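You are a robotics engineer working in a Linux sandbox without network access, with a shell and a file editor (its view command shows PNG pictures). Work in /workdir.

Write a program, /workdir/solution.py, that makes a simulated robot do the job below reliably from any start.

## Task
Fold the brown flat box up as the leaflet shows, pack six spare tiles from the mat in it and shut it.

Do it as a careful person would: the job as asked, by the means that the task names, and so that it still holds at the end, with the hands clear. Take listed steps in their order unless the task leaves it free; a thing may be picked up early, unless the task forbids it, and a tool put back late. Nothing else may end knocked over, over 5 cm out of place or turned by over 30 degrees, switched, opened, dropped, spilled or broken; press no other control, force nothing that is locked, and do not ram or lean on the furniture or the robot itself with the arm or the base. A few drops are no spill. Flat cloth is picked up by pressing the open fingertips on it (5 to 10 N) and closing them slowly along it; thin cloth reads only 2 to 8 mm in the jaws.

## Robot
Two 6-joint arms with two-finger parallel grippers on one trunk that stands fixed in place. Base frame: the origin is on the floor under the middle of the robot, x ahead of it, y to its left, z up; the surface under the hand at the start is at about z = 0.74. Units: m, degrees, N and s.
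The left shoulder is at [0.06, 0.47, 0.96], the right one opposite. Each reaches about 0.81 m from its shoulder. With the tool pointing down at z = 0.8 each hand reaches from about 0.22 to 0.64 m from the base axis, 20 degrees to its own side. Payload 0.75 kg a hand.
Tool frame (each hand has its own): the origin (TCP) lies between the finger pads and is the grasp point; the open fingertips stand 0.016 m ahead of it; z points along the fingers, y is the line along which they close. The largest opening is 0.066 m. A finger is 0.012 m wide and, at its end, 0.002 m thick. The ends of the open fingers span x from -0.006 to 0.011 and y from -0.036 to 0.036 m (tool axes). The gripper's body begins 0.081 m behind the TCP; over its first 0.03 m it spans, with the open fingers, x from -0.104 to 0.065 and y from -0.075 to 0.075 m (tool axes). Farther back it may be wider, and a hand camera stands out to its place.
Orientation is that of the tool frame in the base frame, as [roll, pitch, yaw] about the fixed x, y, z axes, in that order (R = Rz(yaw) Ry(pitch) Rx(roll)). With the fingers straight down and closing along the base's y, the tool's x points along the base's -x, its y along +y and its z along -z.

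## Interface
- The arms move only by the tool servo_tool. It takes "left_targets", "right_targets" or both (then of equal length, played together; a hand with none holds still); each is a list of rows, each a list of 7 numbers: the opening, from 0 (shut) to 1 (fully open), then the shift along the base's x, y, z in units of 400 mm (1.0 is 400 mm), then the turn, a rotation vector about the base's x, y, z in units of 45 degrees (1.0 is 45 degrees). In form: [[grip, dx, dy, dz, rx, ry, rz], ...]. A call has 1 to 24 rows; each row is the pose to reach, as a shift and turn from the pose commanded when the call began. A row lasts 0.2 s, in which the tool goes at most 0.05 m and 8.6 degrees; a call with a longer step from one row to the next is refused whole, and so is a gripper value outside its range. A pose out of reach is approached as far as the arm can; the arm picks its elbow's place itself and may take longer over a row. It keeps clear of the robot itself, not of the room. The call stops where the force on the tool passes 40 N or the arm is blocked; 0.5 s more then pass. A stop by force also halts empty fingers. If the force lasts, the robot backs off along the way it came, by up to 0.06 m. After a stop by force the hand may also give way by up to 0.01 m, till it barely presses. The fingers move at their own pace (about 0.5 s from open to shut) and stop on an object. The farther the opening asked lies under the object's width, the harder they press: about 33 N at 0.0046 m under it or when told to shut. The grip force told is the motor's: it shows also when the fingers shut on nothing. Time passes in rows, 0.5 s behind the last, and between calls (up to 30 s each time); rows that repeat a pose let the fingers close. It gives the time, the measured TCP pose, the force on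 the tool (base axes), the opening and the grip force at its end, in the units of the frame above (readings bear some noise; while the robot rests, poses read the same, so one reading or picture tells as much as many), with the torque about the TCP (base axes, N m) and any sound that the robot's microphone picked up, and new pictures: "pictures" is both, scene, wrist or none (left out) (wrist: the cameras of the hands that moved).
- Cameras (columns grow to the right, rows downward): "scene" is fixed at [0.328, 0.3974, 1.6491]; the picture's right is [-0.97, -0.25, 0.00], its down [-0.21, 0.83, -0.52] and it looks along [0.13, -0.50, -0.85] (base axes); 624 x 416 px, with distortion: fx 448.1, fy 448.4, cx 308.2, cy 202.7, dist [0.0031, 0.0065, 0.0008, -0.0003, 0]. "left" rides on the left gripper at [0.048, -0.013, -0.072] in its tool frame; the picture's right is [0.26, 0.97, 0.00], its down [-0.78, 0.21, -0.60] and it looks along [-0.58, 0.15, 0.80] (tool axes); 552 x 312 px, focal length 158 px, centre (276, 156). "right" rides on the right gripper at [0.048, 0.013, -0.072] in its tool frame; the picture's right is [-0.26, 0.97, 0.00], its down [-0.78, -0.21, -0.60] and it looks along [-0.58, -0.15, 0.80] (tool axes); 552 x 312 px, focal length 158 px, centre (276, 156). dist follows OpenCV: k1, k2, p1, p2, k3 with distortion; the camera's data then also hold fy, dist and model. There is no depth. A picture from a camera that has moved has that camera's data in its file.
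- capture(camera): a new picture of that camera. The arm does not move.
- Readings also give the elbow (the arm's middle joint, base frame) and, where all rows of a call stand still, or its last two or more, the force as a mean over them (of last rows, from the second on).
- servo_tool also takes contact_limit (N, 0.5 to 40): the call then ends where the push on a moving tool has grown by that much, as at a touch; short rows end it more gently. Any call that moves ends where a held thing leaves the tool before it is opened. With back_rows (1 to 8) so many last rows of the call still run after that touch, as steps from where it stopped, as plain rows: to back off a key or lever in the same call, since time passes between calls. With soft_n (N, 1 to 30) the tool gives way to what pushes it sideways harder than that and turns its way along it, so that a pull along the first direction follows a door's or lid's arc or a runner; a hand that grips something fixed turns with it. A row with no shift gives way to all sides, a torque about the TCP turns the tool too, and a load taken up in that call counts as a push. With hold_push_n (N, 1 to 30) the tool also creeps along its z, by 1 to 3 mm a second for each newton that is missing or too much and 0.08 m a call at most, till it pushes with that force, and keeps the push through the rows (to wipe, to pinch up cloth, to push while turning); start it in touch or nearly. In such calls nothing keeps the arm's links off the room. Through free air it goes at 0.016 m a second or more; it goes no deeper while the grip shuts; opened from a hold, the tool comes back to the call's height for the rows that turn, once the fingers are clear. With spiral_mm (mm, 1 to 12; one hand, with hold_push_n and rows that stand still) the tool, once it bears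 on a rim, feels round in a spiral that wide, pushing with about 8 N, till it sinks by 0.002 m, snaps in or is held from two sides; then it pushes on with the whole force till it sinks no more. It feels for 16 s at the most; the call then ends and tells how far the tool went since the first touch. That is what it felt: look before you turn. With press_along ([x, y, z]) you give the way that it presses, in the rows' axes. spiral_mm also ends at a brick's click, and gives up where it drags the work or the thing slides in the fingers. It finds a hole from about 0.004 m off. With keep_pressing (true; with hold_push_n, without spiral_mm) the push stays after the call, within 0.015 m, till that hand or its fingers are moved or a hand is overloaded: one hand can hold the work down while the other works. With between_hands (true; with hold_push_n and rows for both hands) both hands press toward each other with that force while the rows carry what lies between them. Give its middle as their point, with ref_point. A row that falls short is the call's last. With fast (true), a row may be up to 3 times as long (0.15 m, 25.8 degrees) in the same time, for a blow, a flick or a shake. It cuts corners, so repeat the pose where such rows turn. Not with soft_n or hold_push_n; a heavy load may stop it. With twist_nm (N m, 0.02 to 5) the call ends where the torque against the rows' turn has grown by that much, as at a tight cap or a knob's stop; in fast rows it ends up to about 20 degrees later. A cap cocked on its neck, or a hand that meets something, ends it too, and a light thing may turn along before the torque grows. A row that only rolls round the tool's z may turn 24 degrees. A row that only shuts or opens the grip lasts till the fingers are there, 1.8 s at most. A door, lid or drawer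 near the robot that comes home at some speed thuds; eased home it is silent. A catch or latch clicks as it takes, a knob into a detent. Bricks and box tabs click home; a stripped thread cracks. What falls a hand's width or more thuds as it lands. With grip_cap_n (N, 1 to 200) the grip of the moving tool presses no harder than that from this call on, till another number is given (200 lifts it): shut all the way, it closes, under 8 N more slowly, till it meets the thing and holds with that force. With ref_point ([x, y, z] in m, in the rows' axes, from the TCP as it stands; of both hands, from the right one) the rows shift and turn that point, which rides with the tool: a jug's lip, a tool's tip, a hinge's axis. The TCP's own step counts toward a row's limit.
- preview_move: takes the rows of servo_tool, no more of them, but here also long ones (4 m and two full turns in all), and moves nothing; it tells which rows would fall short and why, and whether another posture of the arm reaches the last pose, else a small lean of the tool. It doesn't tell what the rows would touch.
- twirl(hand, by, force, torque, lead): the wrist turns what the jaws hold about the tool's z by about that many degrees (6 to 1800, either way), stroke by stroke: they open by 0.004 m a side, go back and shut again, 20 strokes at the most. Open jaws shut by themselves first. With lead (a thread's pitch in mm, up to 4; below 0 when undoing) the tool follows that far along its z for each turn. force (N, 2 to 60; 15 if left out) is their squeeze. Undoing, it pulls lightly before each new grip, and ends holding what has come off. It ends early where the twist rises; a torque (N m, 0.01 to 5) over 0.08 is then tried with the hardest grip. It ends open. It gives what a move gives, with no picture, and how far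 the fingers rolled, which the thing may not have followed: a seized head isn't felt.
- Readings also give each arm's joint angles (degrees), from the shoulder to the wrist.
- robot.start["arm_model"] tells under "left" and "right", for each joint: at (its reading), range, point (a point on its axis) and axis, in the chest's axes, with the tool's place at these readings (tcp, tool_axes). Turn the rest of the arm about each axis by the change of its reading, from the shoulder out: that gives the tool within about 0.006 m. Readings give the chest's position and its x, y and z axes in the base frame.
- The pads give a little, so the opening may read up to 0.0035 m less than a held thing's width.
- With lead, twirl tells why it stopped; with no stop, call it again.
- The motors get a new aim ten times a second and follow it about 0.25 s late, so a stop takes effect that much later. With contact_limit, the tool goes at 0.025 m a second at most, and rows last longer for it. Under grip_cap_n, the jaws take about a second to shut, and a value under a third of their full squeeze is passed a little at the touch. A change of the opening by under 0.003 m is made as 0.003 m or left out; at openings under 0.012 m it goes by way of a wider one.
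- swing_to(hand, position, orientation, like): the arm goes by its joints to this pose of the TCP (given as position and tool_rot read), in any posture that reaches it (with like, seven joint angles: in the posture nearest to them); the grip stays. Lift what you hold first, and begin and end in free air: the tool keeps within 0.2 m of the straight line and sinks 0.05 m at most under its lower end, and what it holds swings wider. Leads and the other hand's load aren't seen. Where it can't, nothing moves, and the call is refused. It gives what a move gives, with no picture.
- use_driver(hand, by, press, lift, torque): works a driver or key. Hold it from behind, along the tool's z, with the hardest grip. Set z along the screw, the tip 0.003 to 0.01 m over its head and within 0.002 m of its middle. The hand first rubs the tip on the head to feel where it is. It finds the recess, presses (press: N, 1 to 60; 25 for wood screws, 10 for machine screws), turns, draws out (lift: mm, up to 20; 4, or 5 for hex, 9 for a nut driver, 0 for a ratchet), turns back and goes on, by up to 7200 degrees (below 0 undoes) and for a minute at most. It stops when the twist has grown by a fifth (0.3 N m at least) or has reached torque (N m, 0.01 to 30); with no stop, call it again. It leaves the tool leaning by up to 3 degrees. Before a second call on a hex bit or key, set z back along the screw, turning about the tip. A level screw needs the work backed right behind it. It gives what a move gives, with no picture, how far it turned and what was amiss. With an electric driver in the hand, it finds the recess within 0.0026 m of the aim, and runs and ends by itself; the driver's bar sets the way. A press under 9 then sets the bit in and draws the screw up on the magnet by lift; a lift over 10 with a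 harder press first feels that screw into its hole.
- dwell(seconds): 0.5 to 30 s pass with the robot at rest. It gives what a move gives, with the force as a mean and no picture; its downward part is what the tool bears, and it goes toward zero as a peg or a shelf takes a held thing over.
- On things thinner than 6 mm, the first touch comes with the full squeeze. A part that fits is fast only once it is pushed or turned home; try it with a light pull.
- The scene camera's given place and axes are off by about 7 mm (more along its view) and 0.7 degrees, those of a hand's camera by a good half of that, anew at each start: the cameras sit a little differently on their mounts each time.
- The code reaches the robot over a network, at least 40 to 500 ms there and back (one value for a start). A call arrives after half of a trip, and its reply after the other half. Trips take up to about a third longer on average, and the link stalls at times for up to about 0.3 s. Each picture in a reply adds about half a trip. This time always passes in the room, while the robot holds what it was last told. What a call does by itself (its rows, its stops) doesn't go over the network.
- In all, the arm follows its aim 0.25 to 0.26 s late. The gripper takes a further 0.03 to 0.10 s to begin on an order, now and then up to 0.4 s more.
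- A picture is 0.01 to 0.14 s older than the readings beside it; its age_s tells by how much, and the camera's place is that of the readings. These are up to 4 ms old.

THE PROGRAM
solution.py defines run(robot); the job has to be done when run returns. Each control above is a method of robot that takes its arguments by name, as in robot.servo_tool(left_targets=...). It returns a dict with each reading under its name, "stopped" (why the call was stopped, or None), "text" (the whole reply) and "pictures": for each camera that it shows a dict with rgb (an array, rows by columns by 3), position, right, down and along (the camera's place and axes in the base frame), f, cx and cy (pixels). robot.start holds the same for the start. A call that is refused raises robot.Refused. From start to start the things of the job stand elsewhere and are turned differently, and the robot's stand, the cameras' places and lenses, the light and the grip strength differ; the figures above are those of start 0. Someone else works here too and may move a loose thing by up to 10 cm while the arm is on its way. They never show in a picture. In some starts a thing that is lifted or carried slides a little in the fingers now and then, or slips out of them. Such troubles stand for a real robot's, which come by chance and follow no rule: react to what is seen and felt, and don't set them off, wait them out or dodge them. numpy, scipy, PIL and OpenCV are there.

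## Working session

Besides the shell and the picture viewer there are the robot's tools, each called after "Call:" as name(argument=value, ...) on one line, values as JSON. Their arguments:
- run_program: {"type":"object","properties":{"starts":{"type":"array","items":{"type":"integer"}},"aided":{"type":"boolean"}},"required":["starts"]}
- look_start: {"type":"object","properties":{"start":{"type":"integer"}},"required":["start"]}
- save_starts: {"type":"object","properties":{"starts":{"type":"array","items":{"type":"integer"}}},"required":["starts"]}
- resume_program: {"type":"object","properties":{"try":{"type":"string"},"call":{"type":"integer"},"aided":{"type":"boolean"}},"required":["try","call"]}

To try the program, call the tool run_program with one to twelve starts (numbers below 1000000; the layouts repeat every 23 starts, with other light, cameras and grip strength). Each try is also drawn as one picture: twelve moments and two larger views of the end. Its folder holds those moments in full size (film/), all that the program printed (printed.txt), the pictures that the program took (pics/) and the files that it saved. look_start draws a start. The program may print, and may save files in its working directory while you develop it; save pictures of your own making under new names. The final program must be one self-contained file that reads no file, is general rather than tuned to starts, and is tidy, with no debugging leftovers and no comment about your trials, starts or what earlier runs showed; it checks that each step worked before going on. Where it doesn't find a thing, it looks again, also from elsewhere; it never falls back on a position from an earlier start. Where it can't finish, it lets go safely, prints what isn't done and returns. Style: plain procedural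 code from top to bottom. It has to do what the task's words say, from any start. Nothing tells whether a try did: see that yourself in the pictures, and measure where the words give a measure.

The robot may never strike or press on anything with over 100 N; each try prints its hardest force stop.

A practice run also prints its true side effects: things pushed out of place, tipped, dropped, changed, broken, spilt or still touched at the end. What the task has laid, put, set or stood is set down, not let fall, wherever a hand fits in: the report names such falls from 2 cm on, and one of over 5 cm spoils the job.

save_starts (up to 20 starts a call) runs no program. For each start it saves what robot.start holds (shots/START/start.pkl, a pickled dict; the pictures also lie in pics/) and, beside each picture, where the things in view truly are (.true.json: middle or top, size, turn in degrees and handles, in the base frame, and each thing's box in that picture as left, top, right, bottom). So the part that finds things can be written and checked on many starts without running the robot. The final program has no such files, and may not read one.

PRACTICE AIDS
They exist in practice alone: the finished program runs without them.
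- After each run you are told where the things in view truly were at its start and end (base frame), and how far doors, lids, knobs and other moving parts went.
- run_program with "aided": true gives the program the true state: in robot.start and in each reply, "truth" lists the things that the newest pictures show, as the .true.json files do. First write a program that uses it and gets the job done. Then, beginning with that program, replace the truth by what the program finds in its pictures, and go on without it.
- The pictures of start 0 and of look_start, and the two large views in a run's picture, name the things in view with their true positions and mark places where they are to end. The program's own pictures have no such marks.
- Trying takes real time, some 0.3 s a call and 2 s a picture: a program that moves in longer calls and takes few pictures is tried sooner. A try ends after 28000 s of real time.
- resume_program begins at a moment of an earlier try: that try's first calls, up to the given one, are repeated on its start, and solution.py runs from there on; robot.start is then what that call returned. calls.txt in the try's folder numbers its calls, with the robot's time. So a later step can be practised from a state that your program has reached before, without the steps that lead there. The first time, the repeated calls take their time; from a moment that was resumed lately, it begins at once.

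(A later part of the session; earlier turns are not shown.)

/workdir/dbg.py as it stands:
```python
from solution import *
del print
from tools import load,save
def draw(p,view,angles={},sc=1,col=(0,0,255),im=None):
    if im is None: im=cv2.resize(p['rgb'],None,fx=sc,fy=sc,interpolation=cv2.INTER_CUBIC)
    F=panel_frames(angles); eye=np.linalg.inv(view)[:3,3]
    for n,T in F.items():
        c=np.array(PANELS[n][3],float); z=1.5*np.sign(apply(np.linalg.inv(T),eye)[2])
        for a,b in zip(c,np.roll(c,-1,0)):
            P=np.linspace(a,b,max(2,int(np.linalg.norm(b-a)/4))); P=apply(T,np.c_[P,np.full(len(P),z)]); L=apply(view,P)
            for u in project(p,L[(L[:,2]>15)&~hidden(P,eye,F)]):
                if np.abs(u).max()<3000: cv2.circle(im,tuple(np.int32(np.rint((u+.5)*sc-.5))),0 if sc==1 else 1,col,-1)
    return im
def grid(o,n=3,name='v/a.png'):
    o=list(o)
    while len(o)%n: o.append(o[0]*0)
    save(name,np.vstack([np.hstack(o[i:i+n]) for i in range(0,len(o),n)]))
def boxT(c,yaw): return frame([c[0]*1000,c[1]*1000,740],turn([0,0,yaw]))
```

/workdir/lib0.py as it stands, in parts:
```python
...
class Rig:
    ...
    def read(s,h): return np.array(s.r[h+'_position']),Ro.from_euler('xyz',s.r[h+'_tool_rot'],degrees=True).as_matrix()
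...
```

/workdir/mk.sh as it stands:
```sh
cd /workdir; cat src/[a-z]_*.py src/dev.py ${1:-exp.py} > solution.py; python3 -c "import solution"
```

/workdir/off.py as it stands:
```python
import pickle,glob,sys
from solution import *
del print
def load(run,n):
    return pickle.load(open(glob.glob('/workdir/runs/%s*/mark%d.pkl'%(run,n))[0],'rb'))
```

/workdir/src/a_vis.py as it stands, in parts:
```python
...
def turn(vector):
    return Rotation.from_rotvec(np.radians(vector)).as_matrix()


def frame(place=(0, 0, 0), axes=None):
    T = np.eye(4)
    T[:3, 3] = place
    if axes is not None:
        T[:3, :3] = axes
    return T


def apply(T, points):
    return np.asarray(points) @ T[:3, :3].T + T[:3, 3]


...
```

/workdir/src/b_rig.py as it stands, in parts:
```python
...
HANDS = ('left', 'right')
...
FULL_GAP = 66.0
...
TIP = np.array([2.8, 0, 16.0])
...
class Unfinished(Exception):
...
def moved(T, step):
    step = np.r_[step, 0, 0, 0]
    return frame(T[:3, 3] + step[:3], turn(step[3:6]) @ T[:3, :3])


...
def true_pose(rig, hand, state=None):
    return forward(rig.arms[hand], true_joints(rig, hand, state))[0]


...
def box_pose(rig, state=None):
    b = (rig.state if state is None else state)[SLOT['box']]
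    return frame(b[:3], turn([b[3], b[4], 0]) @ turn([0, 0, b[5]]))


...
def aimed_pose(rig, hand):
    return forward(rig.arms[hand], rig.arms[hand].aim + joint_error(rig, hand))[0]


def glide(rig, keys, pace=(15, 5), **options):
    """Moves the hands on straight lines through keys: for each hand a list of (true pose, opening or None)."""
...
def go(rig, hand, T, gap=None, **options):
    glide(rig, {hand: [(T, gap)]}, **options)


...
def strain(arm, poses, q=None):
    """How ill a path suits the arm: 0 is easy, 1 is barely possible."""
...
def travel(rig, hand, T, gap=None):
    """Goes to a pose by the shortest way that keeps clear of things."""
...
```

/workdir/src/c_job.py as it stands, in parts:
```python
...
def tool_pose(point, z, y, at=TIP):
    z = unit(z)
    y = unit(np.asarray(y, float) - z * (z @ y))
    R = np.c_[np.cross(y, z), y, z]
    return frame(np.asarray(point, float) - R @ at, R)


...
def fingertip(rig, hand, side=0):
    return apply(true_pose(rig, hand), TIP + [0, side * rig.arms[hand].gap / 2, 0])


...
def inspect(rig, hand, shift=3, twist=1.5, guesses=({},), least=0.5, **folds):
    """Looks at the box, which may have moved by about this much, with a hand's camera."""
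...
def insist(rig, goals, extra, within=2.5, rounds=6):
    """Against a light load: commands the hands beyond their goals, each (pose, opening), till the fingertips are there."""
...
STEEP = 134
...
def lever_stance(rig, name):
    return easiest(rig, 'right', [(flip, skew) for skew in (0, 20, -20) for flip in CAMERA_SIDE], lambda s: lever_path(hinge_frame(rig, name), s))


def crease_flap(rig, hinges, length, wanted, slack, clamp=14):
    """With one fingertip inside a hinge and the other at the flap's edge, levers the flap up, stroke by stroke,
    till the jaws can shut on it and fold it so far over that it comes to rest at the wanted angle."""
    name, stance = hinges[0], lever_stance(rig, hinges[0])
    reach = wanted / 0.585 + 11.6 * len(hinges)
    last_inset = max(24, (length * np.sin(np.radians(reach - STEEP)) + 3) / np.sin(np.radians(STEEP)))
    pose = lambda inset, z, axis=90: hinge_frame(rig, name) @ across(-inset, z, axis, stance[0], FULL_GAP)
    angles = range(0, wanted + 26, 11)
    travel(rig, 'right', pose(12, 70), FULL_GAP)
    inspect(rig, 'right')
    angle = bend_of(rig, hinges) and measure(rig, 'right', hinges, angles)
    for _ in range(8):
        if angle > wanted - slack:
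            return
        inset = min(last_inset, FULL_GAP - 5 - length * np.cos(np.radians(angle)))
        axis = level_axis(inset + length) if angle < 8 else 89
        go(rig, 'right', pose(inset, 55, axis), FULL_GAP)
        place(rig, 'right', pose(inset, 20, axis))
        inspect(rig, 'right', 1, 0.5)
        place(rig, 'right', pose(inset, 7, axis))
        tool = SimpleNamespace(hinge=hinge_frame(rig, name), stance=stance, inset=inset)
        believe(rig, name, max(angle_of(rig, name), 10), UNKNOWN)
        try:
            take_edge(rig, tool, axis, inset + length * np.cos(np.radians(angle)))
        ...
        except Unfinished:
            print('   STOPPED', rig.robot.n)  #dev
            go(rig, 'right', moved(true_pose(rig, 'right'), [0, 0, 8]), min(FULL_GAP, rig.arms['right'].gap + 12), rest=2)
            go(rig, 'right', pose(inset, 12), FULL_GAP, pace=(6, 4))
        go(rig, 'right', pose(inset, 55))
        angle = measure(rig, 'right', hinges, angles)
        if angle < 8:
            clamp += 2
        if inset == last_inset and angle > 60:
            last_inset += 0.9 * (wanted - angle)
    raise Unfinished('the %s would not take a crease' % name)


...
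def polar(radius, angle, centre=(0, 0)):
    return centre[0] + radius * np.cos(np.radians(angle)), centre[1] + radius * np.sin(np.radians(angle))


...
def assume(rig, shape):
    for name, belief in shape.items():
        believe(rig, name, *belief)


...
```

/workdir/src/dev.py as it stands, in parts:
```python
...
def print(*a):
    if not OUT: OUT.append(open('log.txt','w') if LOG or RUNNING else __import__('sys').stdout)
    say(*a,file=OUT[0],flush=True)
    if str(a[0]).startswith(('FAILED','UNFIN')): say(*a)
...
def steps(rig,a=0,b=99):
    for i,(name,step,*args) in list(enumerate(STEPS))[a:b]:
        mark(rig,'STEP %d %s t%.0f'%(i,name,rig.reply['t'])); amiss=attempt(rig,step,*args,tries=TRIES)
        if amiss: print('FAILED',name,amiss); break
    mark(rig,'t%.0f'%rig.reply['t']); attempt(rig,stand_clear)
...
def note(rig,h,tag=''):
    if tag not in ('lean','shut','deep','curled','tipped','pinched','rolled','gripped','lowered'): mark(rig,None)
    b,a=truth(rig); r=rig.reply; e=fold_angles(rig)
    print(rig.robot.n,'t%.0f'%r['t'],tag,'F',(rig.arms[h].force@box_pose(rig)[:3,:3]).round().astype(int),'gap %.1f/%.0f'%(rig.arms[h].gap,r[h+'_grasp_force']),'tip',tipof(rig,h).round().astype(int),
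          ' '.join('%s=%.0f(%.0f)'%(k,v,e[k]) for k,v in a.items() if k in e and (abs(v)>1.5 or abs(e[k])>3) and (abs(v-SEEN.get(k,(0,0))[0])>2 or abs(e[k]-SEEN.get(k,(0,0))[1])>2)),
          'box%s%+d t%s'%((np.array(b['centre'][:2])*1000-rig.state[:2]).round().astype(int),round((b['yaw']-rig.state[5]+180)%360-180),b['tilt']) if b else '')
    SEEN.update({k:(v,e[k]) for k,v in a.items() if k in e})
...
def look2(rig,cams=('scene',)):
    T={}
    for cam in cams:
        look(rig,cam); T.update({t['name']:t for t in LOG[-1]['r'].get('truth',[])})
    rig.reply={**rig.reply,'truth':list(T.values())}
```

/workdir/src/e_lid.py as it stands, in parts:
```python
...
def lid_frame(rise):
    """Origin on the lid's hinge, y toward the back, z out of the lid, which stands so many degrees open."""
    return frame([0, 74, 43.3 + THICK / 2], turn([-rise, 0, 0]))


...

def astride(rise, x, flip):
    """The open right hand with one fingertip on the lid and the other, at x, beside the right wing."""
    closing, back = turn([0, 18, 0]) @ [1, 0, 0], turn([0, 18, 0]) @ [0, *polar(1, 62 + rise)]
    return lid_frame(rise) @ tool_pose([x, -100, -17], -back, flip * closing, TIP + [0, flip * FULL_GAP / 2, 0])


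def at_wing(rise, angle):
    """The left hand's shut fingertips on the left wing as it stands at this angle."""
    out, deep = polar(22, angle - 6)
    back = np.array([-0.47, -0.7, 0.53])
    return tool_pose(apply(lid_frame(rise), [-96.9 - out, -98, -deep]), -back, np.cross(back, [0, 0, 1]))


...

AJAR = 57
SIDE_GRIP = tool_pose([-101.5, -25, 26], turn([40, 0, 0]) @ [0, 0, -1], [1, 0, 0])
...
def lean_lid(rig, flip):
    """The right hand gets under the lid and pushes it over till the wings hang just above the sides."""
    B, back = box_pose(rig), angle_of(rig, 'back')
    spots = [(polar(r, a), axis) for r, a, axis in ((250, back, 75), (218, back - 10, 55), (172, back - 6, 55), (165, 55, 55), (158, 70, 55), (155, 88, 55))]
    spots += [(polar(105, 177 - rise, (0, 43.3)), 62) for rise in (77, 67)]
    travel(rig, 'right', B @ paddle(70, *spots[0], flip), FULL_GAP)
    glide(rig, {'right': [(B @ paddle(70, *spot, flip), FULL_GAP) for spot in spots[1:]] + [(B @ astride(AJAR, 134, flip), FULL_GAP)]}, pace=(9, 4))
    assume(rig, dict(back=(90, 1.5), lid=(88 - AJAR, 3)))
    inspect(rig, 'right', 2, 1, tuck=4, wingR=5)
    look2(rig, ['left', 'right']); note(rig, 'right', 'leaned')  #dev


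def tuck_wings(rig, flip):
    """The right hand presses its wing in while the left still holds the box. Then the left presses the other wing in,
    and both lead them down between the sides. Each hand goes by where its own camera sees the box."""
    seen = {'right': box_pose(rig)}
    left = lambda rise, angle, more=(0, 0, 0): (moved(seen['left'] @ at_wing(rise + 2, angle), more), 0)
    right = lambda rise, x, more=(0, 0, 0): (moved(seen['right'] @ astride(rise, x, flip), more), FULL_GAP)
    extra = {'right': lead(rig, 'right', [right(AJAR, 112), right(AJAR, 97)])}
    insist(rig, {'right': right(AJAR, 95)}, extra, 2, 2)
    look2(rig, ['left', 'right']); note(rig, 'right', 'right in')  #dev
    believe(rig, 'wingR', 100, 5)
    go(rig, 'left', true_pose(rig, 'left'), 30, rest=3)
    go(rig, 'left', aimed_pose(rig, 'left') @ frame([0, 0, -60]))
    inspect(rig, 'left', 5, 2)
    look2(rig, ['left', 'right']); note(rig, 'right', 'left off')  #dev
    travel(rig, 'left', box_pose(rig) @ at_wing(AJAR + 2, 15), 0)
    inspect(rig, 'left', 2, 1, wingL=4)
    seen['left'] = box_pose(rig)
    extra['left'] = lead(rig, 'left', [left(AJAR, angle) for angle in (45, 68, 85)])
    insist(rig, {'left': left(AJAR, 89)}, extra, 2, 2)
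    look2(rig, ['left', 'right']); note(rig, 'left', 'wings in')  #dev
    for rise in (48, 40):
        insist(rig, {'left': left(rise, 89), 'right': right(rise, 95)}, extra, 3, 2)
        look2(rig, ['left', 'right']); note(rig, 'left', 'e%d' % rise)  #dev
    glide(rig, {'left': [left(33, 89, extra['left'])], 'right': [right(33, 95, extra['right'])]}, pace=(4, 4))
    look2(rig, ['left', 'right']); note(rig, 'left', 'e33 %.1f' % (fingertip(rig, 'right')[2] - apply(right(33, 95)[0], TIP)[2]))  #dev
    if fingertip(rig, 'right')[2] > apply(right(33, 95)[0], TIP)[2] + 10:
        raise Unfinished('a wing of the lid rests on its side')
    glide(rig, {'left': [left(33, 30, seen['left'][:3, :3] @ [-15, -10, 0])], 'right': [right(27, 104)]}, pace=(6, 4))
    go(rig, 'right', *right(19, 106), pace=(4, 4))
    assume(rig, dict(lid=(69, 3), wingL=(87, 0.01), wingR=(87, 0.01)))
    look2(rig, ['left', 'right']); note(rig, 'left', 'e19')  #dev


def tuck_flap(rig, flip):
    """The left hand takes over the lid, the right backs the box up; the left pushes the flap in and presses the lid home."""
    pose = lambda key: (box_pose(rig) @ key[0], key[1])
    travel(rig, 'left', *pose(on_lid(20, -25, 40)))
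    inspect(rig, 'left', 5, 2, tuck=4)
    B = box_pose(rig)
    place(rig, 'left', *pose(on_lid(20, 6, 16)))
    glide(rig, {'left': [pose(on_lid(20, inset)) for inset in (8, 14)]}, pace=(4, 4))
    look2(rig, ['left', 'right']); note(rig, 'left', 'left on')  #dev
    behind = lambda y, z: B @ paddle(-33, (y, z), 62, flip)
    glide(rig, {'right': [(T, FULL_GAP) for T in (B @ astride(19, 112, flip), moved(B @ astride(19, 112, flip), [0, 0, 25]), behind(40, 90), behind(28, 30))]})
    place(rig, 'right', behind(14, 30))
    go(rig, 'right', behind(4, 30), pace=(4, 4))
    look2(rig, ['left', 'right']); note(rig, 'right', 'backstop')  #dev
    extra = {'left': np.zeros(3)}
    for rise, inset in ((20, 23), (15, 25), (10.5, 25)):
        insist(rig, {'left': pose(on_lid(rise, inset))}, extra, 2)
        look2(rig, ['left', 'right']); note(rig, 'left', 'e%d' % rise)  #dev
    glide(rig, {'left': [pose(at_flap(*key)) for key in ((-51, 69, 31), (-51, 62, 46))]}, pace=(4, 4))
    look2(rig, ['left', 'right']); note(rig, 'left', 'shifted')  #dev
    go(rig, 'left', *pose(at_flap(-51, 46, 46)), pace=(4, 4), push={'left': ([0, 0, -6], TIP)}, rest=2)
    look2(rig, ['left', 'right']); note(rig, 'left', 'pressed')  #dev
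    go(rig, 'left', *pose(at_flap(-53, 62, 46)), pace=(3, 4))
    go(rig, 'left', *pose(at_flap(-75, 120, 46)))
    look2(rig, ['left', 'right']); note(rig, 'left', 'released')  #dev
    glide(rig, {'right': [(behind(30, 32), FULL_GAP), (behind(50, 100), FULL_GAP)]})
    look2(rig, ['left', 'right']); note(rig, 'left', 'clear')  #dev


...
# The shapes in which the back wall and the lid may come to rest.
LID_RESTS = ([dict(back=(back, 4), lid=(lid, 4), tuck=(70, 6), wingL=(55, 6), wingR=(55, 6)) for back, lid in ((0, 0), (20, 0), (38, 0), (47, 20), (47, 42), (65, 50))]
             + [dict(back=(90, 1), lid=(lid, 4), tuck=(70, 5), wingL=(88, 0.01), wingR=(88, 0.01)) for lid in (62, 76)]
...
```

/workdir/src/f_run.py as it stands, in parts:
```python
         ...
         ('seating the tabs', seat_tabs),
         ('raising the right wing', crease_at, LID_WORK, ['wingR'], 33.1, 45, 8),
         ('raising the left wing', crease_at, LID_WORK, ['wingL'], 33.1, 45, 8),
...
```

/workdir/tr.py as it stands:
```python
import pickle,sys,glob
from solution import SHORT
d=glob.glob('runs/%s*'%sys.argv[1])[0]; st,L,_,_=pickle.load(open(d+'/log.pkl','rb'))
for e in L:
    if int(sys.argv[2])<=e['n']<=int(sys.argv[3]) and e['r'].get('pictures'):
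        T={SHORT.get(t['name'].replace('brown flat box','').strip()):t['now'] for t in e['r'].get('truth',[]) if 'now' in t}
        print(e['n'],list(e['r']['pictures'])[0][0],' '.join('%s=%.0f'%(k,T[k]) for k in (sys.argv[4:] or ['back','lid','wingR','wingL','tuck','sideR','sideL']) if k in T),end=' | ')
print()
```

View /workdir/v/a.png

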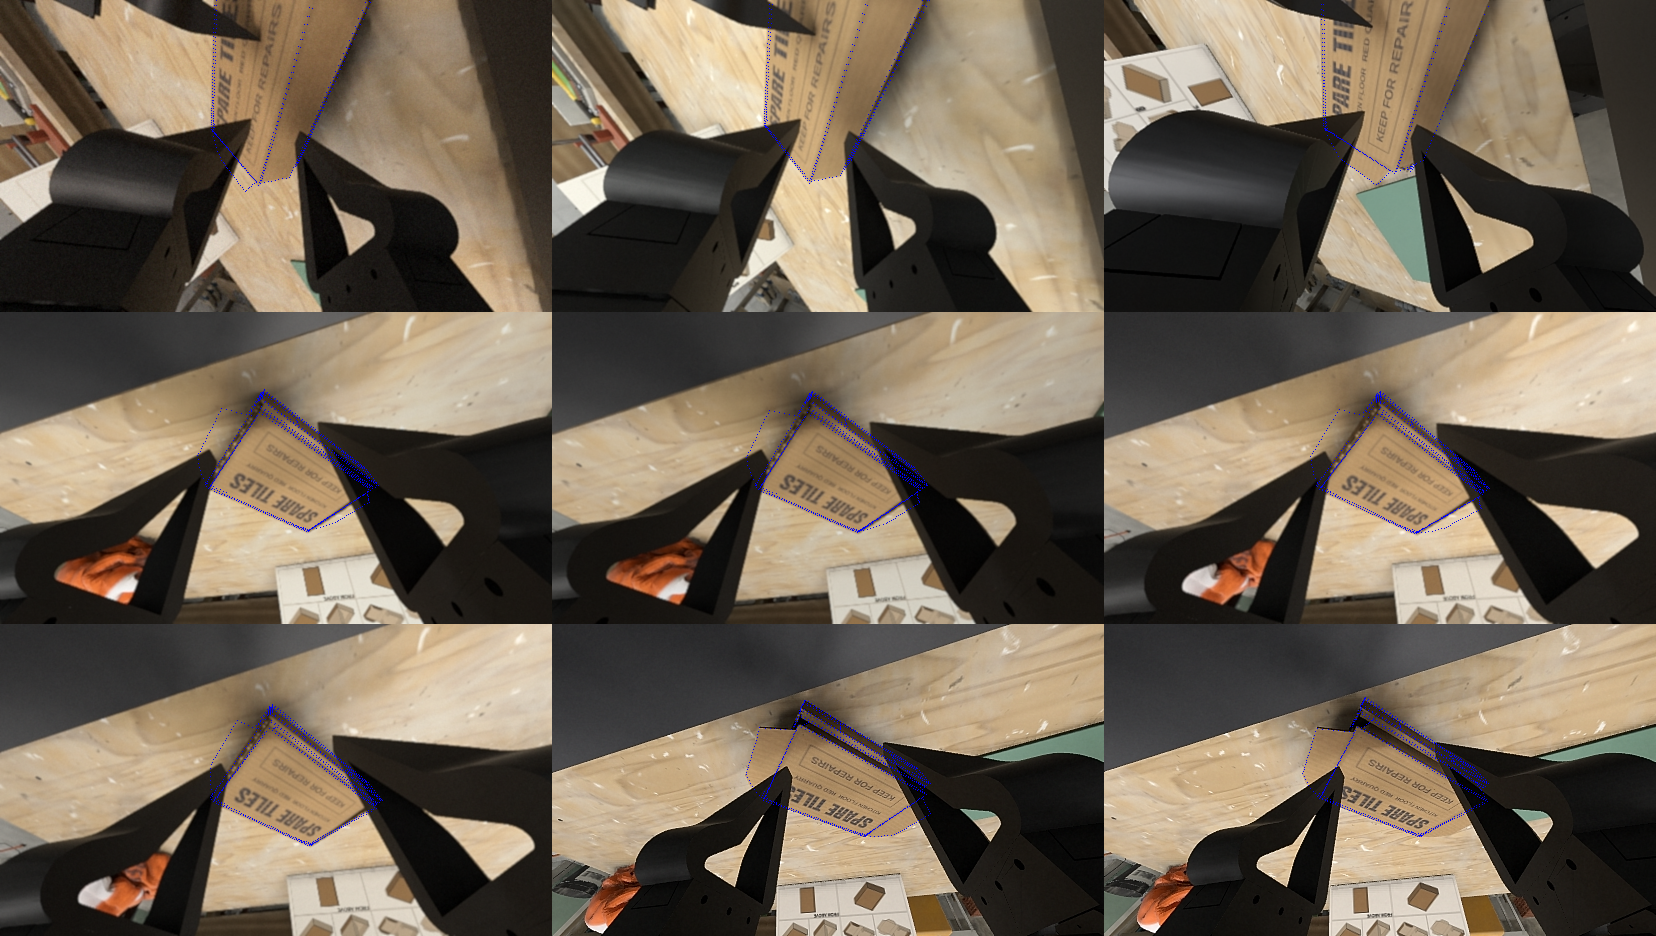

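Call:
resume_program(try="087_start47", call=818, aided=true)

```text
start 47: the program ran to its end; ended at 1805 s after 244 calls; force stops 1, the hardest at 43 N; side effects: none; picture: runs/089_start47/film.png
truly, at the start (base frame, m): brown flat box middle [0.419, -0.244, 0.741], turned 141.0 degrees; spare tile middle [0.459, 0.21, 0.757], turned 0.0 degrees; brown flat box inside top [0.418, -0.245, 0.743], turned 141.0 degrees; spare tile middle [0.382, 0.118, 0.757], turned 7.0 degrees; spare tile middle [0.375, 0.203, 0.757], turned 2.0 degrees; spare tile middle [0.388, 0.033, 0.757], turned 9.0 degrees; spare tile middle [0.472, 0.04, 0.757], turned -1.0 degrees; spare tile middle [0.465, 0.125, 0.757], turned 12.0 degrees; brown flat box right side middle [0.324, -0.166, 0.741], turned to 0.0 degrees (shut 90.0, open 0.0); brown flat box right front ear middle [0.386, -0.09, 0.741], turned to -0.0 degrees (shut 90.0, open 0.0); brown flat box right back ear middle [0.263, -0.239, 0.741], turned to 0.0 degrees (shut 90.0, open 0.0); brown flat box front wall middle [0.48, -0.17, 0.741], turned to -0.0 degrees (shut 90.0, open 0.0); brown flat box wall top middle [0.495, -0.15, 0.741], turned to -0.0 degrees (shut 90.0, open 0.0); brown flat box inner wall middle [0.511, -0.132, 0.741], turned to 0.0 degrees (shut 90.0, open 0.0); brown flat box back wall middle [0.358, -0.318, 0.741], turned to 0.0 degrees (shut 90.0, open 0.0); mat middle [0.423, 0.122, 0.744], turned 5.0 degrees
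truly, at the end (base frame, m): brown flat box middle [0.348, -0.162, 0.741], turned -134.0 degrees; spare tile middle [0.342, -0.236, 0.752], turned -44.0 degrees; brown flat box inside top [0.35, -0.163, 0.743], turned -134.0 degrees; spare tile middle [0.419, -0.156, 0.752], turned -43.0 degrees; spare tile middle [0.382, -0.199, 0.752], turned -43.0 degrees; spare tile middle [0.299, -0.203, 0.752], turned -43.0 degrees; spare tile middle [0.339, -0.156, 0.752], turned 137.0 degrees; spare tile middle [0.377, -0.116, 0.752], turned -41.0 degrees; brown flat box right lid wing middle [0.354, -0.318, 0.845], turned to 43.5 degrees (shut 90.0, open 0.0); brown flat box lid flap middle [0.44, -0.25, 0.916], turned to 68.3 degrees (shut 90.0, open 0.0); brown flat box right back ear middle [0.347, -0.268, 0.763], turned to 86.2 degrees (shut 90.0, open 0.0); brown flat box lid middle [0.437, -0.246, 0.84], turned to 27.1 degrees (shut 90.0, open 0.0); brown flat box right side middle [0.278, -0.235, 0.763], turned to 89.8 degrees (shut 90.0, open 0.0); brown flat box back wall middle [0.413, -0.223, 0.757], turned to 47.2 degrees (shut 90.0, open 0.0); mat middle [0.423, 0.122, 0.744], turned 5.0 degrees; brown flat box wall top middle [0.297, -0.113, 0.784], turned to 94.8 degrees (shut 90.0, open 0.0)
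truly, parts that move: brown flat box right side turns from 90 (shut) to 0 (open) degrees: 0 at the start, 0 to 91.8 on the way, 89.8 at the end; brown flat box right front ear turns from 90 (shut) to 0 (open) degrees: -0 at the start, -0 to 89.5 on the way, 89.5 at the end; brown flat box right back ear turns from 90 (shut) to 0 (open) degrees: 0 at the start, 0 to 90.2 on the way, 86.2 at the end; brown flat box front wall turns from 90 (shut) to 0 (open) degrees: -0 at the start, -0 to 89.4 on the way, 89.4 at the end; brown flat box wall top turns from 90 (shut) to 0 (open) degrees: -0 at the start, -0 to 94.8 on the way, 94.8 at the end; brown flat box inner wall turns from 90 (shut) to 0 (open) degrees: 0 at the start, 0 to 89.5 on the way, 84.2 at the end; brown flat box back wall turns from 90 (shut) to 0 (open) degrees: 0 at the start, 0 to 90.7 on the way, 47.2 at the end; brown flat box left side turns from 90 (shut) to 0 (open) degrees: 89.1 at the start, 89.1 to 91.8 on the way, 90.6 at the end
FAILED shutting the lid the box was lost from sight
```

```bash
cd /workdir; cut -c1-170 runs/089*/log.txt | sed -n '6,60p' | sed 's/array//g'
```

```text
850 t1453 rest F [ 0  0 -3] gap 40.3/0 tip [ -5 211 168] tuck=59(62) bearL=83(82) box[-2  1]+0 t0
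857 t1470 leaned F [-4  2  2] gap 65.9/0 tip [101  16 128] wingR=38(40) bearL=90(82) lid=31(30) box[-3 -1]+0 t0
   miss {'right': ([-2.3, -0.1,  2.2])} {'right': ([0., 0., 0.])}
859 t1472 lean F [6 1 1] gap 65.9/0 tip [ 83  14 123] wingR=49(40) lid=34(30) tuck=59(60) box[-3 -1]+0 t0
   miss {'right': ([-5.4,  1.2,  3.4])} {'right': ([0., 0., 0.])}
   miss {'right': ([-1. , -0.4,  1.5])} {'right': ([-5.4,  1.2,  3.4])}
862 t1475 lean F [13  1 -1] gap 65.9/1 tip [ 67  14 123] wingR=76(40) box[-1 -1]+1 t1
   miss {'right': ([-0.7, -1. ,  1. ])} {'right': ([-5.4,  1.2,  3.4])}
865 t1476 right in F [11  2  0] gap 65.9/0 tip [ 64  15 124] wingR=82(40) box[ 0 -1]+1 t1
   FIX 868 wingR 61 106
870 t1480 left off F [4 1 1] gap 65.9/0 tip [ 70  16 126] wingR=61(106) lid=31(31) box[-1  6]+1 t0
   FIX 875 wingR 59 110
   miss {'left': ([ 0.2, -0.1,  6.1])} {'left': ([0., 0., 0.])}
   miss {'left': ([ 0.9, -0. , -0.8])} {'left': ([ 0.2, -0.1,  6.1])}
878 t1494 lean F [-1  6 -3] gap 0.0/26 tip [-115   12  122] wingL=55(51) wingR=49(110) lid=34(32) tuck=59(62) bearR=90(84) box[ 2 -1]+0 t0
   miss {'left': ([ 3.2, -0.4, -1.7])} {'left': ([ 0.2, -0.1,  6.1])}
   miss {'left': ([ 1.7, -0.2, -1.2])} {'left': ([ 3.4, -0.6,  4.4])}
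881 t1497 lean F [-4  4 -1] gap 0.0/26 tip [-109    7  120] wingL=68(51) box[ 2 -1]+0 t0
   miss {'left': ([ 6. , -1.1, -1.6])} {'left': ([ 3.4, -0.6,  4.4])}
   miss {'left': ([ 3.1, -0.2,  0. ])} {'left': ([ 9.4, -1.7,  2.8])}
884 t1499 lean F [-5  6 -2] gap 0.0/25 tip [-104    5  118] wingL=72(51) box[-1 -3]-1 t0
   miss {'left': ([ 4.1, -0.2,  0.1])} {'right': ([-5.4,  1.3,  3.4]), 'left': ([ 9.4, -1.7,  2.8])}
   miss {'left': ([ 3.4, -0.5,  0.1])} {'right': ([-5.4,  1.3,  3.4]), 'left': ([13.5, -1.9,  2.8])}
888 t1501 wings in F [-7  5 -1] gap 0.0/26 tip [-103    5  117] wingL=75(51) box[-1 -3]-1 t0
   miss {'left': ([-0. , -0.8,  0.6]), 'right': ([ 4.2, -1.4, -4.1])} {'right': ([-5.4,  1.3,  3.4]), 'left': ([17. , -2.4,  3. ])}
   miss {'left': ([-0.8, -0.1,  0.3]), 'right': ([ 1. , -1.1, -0.2])} {'right': ([-1.2, -0.1, -0.7]), 'left': ([16.9, -3.2,  3.6])}
892 t1504 e48 F [-6  5 -3] gap 0.0/26 tip [-99  -6 106] wingR=52(110) lid=44(32) box[-5 -5]-2 t0
   miss {'left': ([-1.8, -2.4, -9.6]), 'right': ([-1.3, -1.3,  1.4])} {'right': ([-1.2, -0.1, -0.7]), 'left': ([16.9, -3.2,  3.6])}
   miss {'left': ([-0.5, -1.8, -5.9]), 'right': ([-1.3,  1.1,  1.4])} {'right': ([-2.5, -1.4,  0.7]), 'left': ([15.1, -5.6, -6. ])}
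896 t1507 e40 F [-4  2  7] gap 0.0/26 tip [-99 -12 100] wingR=68(110) box[-9 -1]-2 t0
899 t1509 e33 7.3 F [-6  5  8] gap 0.0/25 tip [-105  -18   86] wingR=70(110) wingL=81(51) box[-9  5]-2 t0
  call 901 stopped in row 3 (right hand): the force on the tool passed its limit at 43 N (the readings are from after the stop); the commanded pose is now the measured on
MISHAP 901 a move was cut short: stopped in row 3 (right hand): the force on the tool passed its limit at 43 N (the readings are from after the stop); the commanded pose 
   FIX 912 back 47 56
   FIX 913 lid 22 13
   FIX 913 back 47 57
   FIX 917 wingR 44 57
[(0, 0, 0, 0.45), (0, 20, 0, 0.54), (17.3, 47, 4, 0.58), (34.4, 51, 18, 0.82), (30.9, 42, 31, 0.77), (17.1, 54, 59, 0.58), (11.0, 90, 67, 0.59), (21.7, 90, 88, 0.7), (13.
917 t1556 lid seen 51 18 F [-2 -1 -1] gap 65.9/0 tip [113 -63 130] wingR=44(57) lid=22(18) back=47(51) box[-3 -6]+0 t0
   FIX 921 wingR 44 57
   FIX 928 wingR 44 57
928 t1576 moved F [ 1  0 -3] gap 61.6/0 tip [103   0  80]  box[-4 -3]+1 t0
   FIX 934 wingR 44 57
939 t1599 held F [ 0  2 15] gap 1.7/33 tip [-101  -24   28] bearL=86(82) box[-1 -5]-1 t0
947 t1621 leaned F [-3  3 -1] gap 65.7/0 tip [100  14 126] wingR=44(45) bearL=90(82) lid=35(32) box[-1 -3]+0 t0
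   miss {'right': ([ 0.2, -0.4,  1.4])} {'right': ([0., 0., 0.])}
949 t1623 lean F [4 0 0] gap 65.7/0 tip [ 80  14 124] wingR=47(45) box[-1 -3]+0 t0
   miss {'right': ([-5.1,  0.6,  2.4])} {'right': ([0., 0., 0.])}
   miss {'right': ([-2.4,  0.2,  1.9])} {'right': ([-5.1,  0.6,  2.4])}
952 t1626 lean F [12  1  0] gap 65.9/2 tip [ 68  14 123] wingR=54(45) lid=42(32) box[ 0 -3]+0 t0
   miss {'right': ([-2.9,  0.3,  2.7])} {'right': ([-5.1,  0.6,  2.4])}
   miss {'right': ([-0.2, -1.3,  0.5])} {'right': ([-8. ,  0.8,  5.1])}
956 t1628 right in F [13  1 -1] gap 65.9/1 tip [ 64  15 124] wingR=58(45) box[ 3 -3]+1 t1
   FIX 959 wingR 44 94
   FIX 959 lid 42 31
```

```bash
cd /workdir; cut -c1-150 runs/089*/log.txt | grep -v "   miss" | sed -n '40,80p'; python3 fits.py 089_start47 | tr -d "'" | cut -c1-1500 | sed 's/([0-9]*, [lrs], None), //g'; cat > t2.py <<'E'
from off import *
rig=load('089_start47',857); B=box_pose(rig); arm=rig.arms['right']
def ast(rise,x,flip,tilt):
    closing, back = turn([0, tilt, 0]) @ [1, 0, 0], turn([0, tilt, 0]) @ [0, *polar(1, 62 + rise)]
    return lid_frame(rise) @ tool_pose([x, -100, 3.4-66*np.sin(np.radians(tilt))], -back, flip * closing, TIP + [0, flip * FULL_GAP / 2, 0])
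for dx in (0,-10):
  for tilt in (18,22,25,28):
    print(dx,tilt,[round(strain(arm,[moved(B,[dx,0,0])@ast(r,x,-1,tilt)]),2) for r,x in ((57,134),(57,93),(40,93),(33,93),(27,104),(19,106))])
E
python3 t2.py
```

```text
961 t1631 left off F [4 0 1] gap 65.9/1 tip [ 65  17 128] wingR=44(94) box[ 1 -4]+0 t0
   FIX 966 wingR 44 94
   FIX 966 lid 42 32
969 t1647 lean F [ 0  5 -3] gap 0.0/26 tip [-115   12  119] wingL=49(50) bearR=90(84) back=91(89) box[ 1 -2]+1 t0
972 t1649 lean F [-1  6 -2] gap 0.0/26 tip [-109    7  118]  box[ 1 -1]+1 t0
975 t1651 lean F [-3  5 -3] gap 0.0/25 tip [-104    6  117] wingL=65(50) box[ 1 -1]+1 t0
979 t1653 wings in F [-5  5 -2] gap 0.0/26 tip [-101    5  117] wingL=71(50) box[ 1 -1]+1 t0
983 t1656 e48 F [-4  2  6] gap 0.0/26 tip [-100   -6  110] lid=44(32) box[-11   6]-2 t0
987 t1659 e40 F [-4  6  1] gap 0.0/26 tip [-101  -13   94] wingL=73(50) box[-26  14]-8 t0
990 t1661 e33 2.9 F [-8  2  9] gap 0.0/26 tip [-103  -15   89] wingL=78(50) box[-26  18]-8 t0
994 t1666 e19 F [ 0  0 -3] gap 0.0/26 tip [-132  -20   91] wingR=48(87) wingL=47(87) lid=50(69) box[-29  25]-10 t0
   NOFIT 997 (61, 0.39443679595264713)
   NOFIT 998 (59, 0.4461113667536974)
MISHAP 998 the box was lost from sight
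   FIX 1012 wingR 44 55
[(0, 0, 0, 0.49), (20.1, 38, 2, 0.61), (22.4, 42, -4, 0.64), (38.6, 51, 25, 0.86), (35.0, 47, 31, 0.82), (17.7, 58, 53, 0.57), (14.6, 91, 67, 0.73), (
1012 t1716 lid seen 51 25 F [ 0  0 -2] gap 65.5/0 tip [ 82 -58 129] wingR=44(55) bearR=87(84) lid=28(25) tuck=68(69) box[-1 -7]-1 t0
1021 t1734 moved F [ 1  1 -1] gap 62.1/0 tip [101   4  81] wingR=42(41) back=46(51) box[-1 -6]-1 t0
1032 t1756 held F [-3 -3 16] gap 1.9/33 tip [-101  -24   28]  box[ 0 -4]-1 t0
   FIX 1038 lid 42 32
1040 t1772 leaned F [-3  2  0] gap 65.9/0 tip [102  15 127] lid=42(32) box[ 1 -4]-1 t0
1042 t1775 lean F [ 5 -1  1] gap 65.9/0 tip [ 80  15 125] wingR=48(43) box[ 1 -4]-1 t0
1045 t1778 lean F [12  0  0] gap 65.9/0 tip [ 68  13 124] wingR=54(43) lid=44(32) box[ 2 -5]+0 t1
1049 t1780 right in F [14  0  0] gap 65.9/0 tip [ 65  14 124]  box[ 4 -5]+1 t1
   NOFIT 1052 (31, 0.3642296682055335)
   NOFIT 1053 (47, 0.430172184813839)
MISHAP 1053 the box was lost from sight
FAILED shutting the lid the box was lost from sight
MARK 1053 t1783
MARK 1062 end
[(820, r, 92/0.77), (826, r, 90/0.78), (831, l, 73/0.73), (839, r, 59/0.75), (850, r, 79/0.84), (855, r, 64/0.80), (868, l, 29/0.75), (875, l, 65/0.80), (912, r, 57/0.73), (913, r, 114/0.74), (917, r, 74/0.82), (921, r, 96/0.74), (928, r, 94/0.74), (934, l, 67/0.72), (945, r, 63/0.81), (959, l, 32/0.67), (966, l, 61/0.52), (997, l, 61/0.39), (998, l, 59/0.45), (1007, r, 42/0.77), (1008, r, 106/0.71), (1012, r, 77/0.86), (1015, r, 51/0.80), (1021, r, 42/0.78), (1027, l, 65/0.74), (1038, r, 62/0.83), (1052, l, 31/0.36), (1053, l, 47/0.43)]
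0 18 [np.float64(0.15), np.float64(0.12), np.float64(0.13), np.float64(0.13), np.float64(0.14), np.float64(0.15)]
0 22 [np.float64(0.16), np.float64(0.13), np.float64(0.14), np.float64(0.15), np.float64(0.16), np.float64(0.16)]
0 25 [np.float64(0.17), np.float64(0.14), np.float64(0.15), np.float64(0.16), np.float64(0.17), np.float64(0.17)]
0 28 [np.float64(0.18), np.float64(0.15), np.float64(0.16), np.float64(0.17), np.float64(0.18), np.float64(0.18)]
-10 18 [np.float64(0.15), np.float64(0.13), np.float64(0.14), np.float64(0.14), np.float64(0.15), np.float64(0.15)]
-10 22 [np.float64(0.17), np.float64(0.14), np.float64(0.15), np.float64(0.15), np.float64(0.16), np.float64(0.17)]
-10 25 [np.float64(0.18), np.float64(0.14), np.float64(0.16), np.float64(0.16), np.float64(0.18), np.float64(0.18)]
-10 28 [np.float64(0.19), np.float64(0.15), np.float64(0.17), np.float64(0.17), np.float64(0.19), np.float64(0.19)]
```

```bash
cd /workdir && python3 fits.py 089_start47 857 865 1040 1049; python3 tr.py 089 855 870; python3 tr.py 089 1038 1053
```

```text
855 r lid=31 wingR=39 wingL=50 sideL=90 | 856 l lid=31 wingR=39 wingL=50 sideL=90 | 857 r lid=31 wingR=38 wingL=50 sideL=90 | 859 r lid=34 wingR=49 wingL=50 tuck=59 sideL=90 | 862 r lid=35 wingR=76 wingL=50 tuck=59 sideL=90 | 864 l lid=35 wingR=82 wingL=50 tuck=59 sideL=90 | 865 r lid=35 wingR=82 wingL=50 tuck=59 sideL=90 | 868 l lid=31 wingR=61 wingL=50 tuck=59 sideL=90 | 869 l lid=31 wingR=61 wingL=50 tuck=59 sideL=90 | 870 r lid=31 wingR=61 wingL=50 tuck=59 sideL=90 | 
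1038 r lid=42 wingR=42 tuck=68 sideL=90 | 1039 l lid=42 wingR=42 tuck=68 sideL=90 | 1040 r lid=42 wingR=42 tuck=68 sideL=90 | 1042 r lid=41 wingR=48 tuck=68 sideL=90 | 1045 r lid=44 wingR=54 tuck=68 sideL=90 | 1048 l lid=45 wingR=56 tuck=68 sideL=91 | 1049 r lid=45 wingR=56 tuck=68 sideL=91 | 1052 l lid=44 wingR=44 tuck=68 sideR=90 sideL=91 | 1053 l lid=44 wingR=44 tuck=68 sideR=90 sideL=91 | 
```

View /workdir/v/a.png

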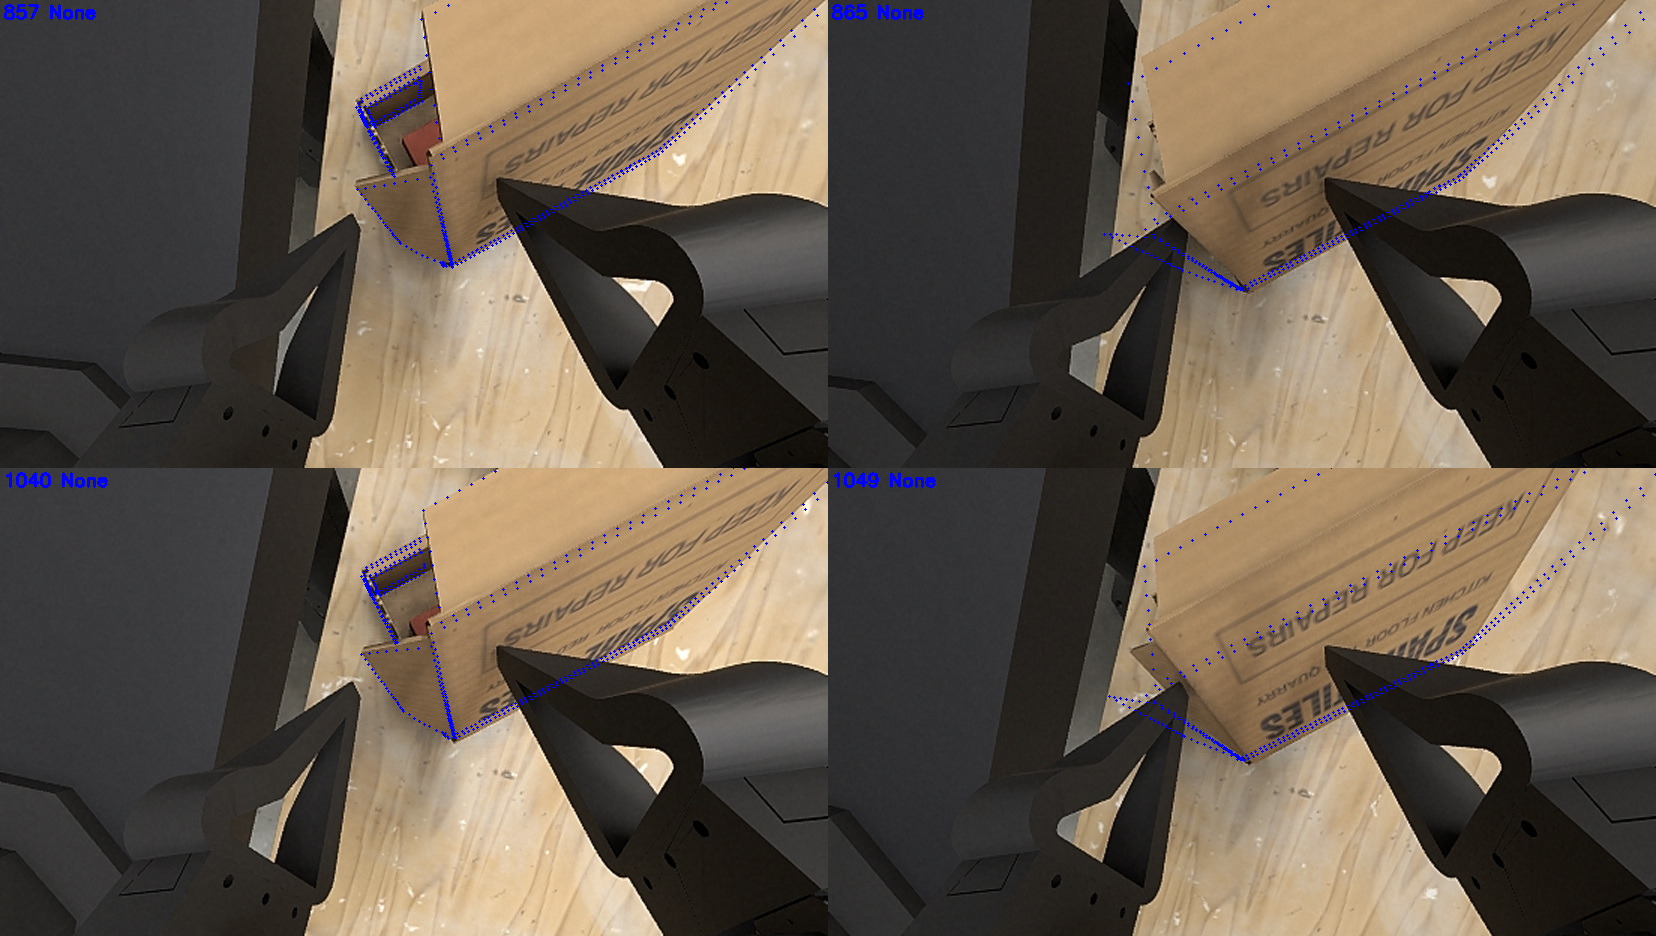

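```bash
cd /workdir && python3 - <<'E'
p='src/e_lid.py'; s=open(p).read()
a=s.index("def astride"); b=s.index("def at_wing")
s=s[:a]+'''def astride(rise, x, flip, tilt=22):
    """The open right hand with one fingertip on the lid and the other, at x, beside the right wing."""
    closing, back = turn([0, tilt, 0]) @ [1, 0, 0], turn([0, tilt, 0]) @ [0, *polar(1, 62 + rise)]
    return lid_frame(rise) @ tool_pose([x, -100, 3.4 + FULL_GAP * closing[2]], -back, flip * closing, TIP + [0, flip * FULL_GAP / 2, 0])


'''+s[b:]
s=s.replace("AJAR = 57","AJAR = 54").replace("for rise in (77, 67)]","for rise in (76, 65)]").replace("dict(back=(90, 1.5), lid=(88 - AJAR, 3))","dict(back=(89, 2), lid=(89 - AJAR, 3))")
a=s.index("def tuck_wings"); b=s.index("def tuck_flap")
s=s[:a]+'''def tuck_wings(rig, flip):
    """Both hands press the wings in and lead them down between the sides. Each goes by where its own camera saw the box."""
    seen, extra = {'right': box_pose(rig)}, {hand: np.zeros(3) for hand in HANDS}
    go(rig, 'left', true_pose(rig, 'left'), 30, rest=3)
    go(rig, 'left', aimed_pose(rig, 'left') @ frame([0, 0, -60]))
    inspect(rig, 'left', 5, 2)
    travel(rig, 'left', box_pose(rig) @ at_wing(AJAR + 2, 20), 0)
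    inspect(rig, 'left', 2, 1, wingL=4)
    look2(rig, ['left', 'right']); note(rig, 'right', 'left off')  #dev
    seen['left'] = box_pose(rig)
    goals = lambda rise, angle, x: {'left': (seen['left'] @ at_wing(rise + 2, angle), 0), 'right': (seen['right'] @ astride(rise, x, flip), FULL_GAP)}
    for key in ((AJAR, 55, 116), (AJAR, 75, 104), (AJAR, 92, 94), (47, 92, 94), (40, 92, 94)):
        insist(rig, goals(*key), extra, 3, 4)
        look2(rig, ['left', 'right']); note(rig, 'left', 'wings %d %d' % key[:2])  #dev
    low = goals(33, 92, 94)
    glide(rig, {hand: [(moved(T, extra[hand]), gap)] for hand, (T, gap) in low.items()}, pace=(4, 4))
    look2(rig, ['left', 'right']); note(rig, 'left', 'e33 %.1f' % (fingertip(rig, 'right')[2] - apply(low['right'][0], TIP)[2]))  #dev
    if fingertip(rig, 'right')[2] > apply(low['right'][0], TIP)[2] + 6.5:
        raise Unfinished('a wing of the lid rests on its side')
    glide(rig, {'left': [(seen['left'] @ moved(at_wing(35, 30), [-15, -10, 0]), 0)], 'right': [(seen['right'] @ astride(27, 104, flip, 18), FULL_GAP)]}, pace=(6, 4))
    go(rig, 'right', seen['right'] @ astride(19, 106, flip, 18), pace=(4, 4))
    assume(rig, dict(back=(90, 0.5), lid=(69, 3), wingL=(87, 0.01), wingR=(87, 0.01)))
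    look2(rig, ['left', 'right']); note(rig, 'left', 'e19')  #dev


'''+s[b:]
s=s.replace("(B @ astride(19, 112, flip), moved(B @ astride(19, 112, flip), [0, 0, 25])","(B @ astride(19, 112, flip, 18), moved(B @ astride(19, 112, flip, 18), [0, 0, 25])")
s=s.replace("wingL=(55, 6), wingR=(55, 6)","wingL=(60, 6), wingR=(60, 6)")
open(p,'w').write(s)
p='src/c_job.py'; s=open(p).read()
s=s.replace('''    name, stance = hinges[0], lever_stance(rig, hinges[0])
    reach = wanted / 0.585 + 11.6 * len(hinges)
    last_inset = max(24, (length * np.sin(np.radians(reach - STEEP)) + 3) / np.sin(np.radians(STEEP)))
''','''    name, stance, aim = hinges[0], lever_stance(rig, hinges[0]), wanted
''')
s=s.replace('''            return
        inset = min(last_inset,''','''            return
        reach = aim / 0.585 + 11.6 * len(hinges)
        last_inset = max(24, (length * np.sin(np.radians(reach - STEEP)) + 3) / np.sin(np.radians(STEEP)))
        inset = min(last_inset,''')
s=s.replace('''        if inset == last_inset and angle > 60:
            last_inset += 0.9 * (wanted - angle)''','''        if inset == last_inset and angle > min(60, wanted - 14):
            aim += 0.6 * (wanted - angle)''')
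open(p,'w').write(s)
p='src/f_run.py'; s=open(p).read()
s=s.replace("33.1, 45, 8)","33.1, 58, 6)")
open(p,'w').write(s)
E
cat > exp.py <<'E'
def experiment(rig):
    steps(rig)
E
sh mk.sh; cp -r src src_bak_089
```

```text
(no output)
```

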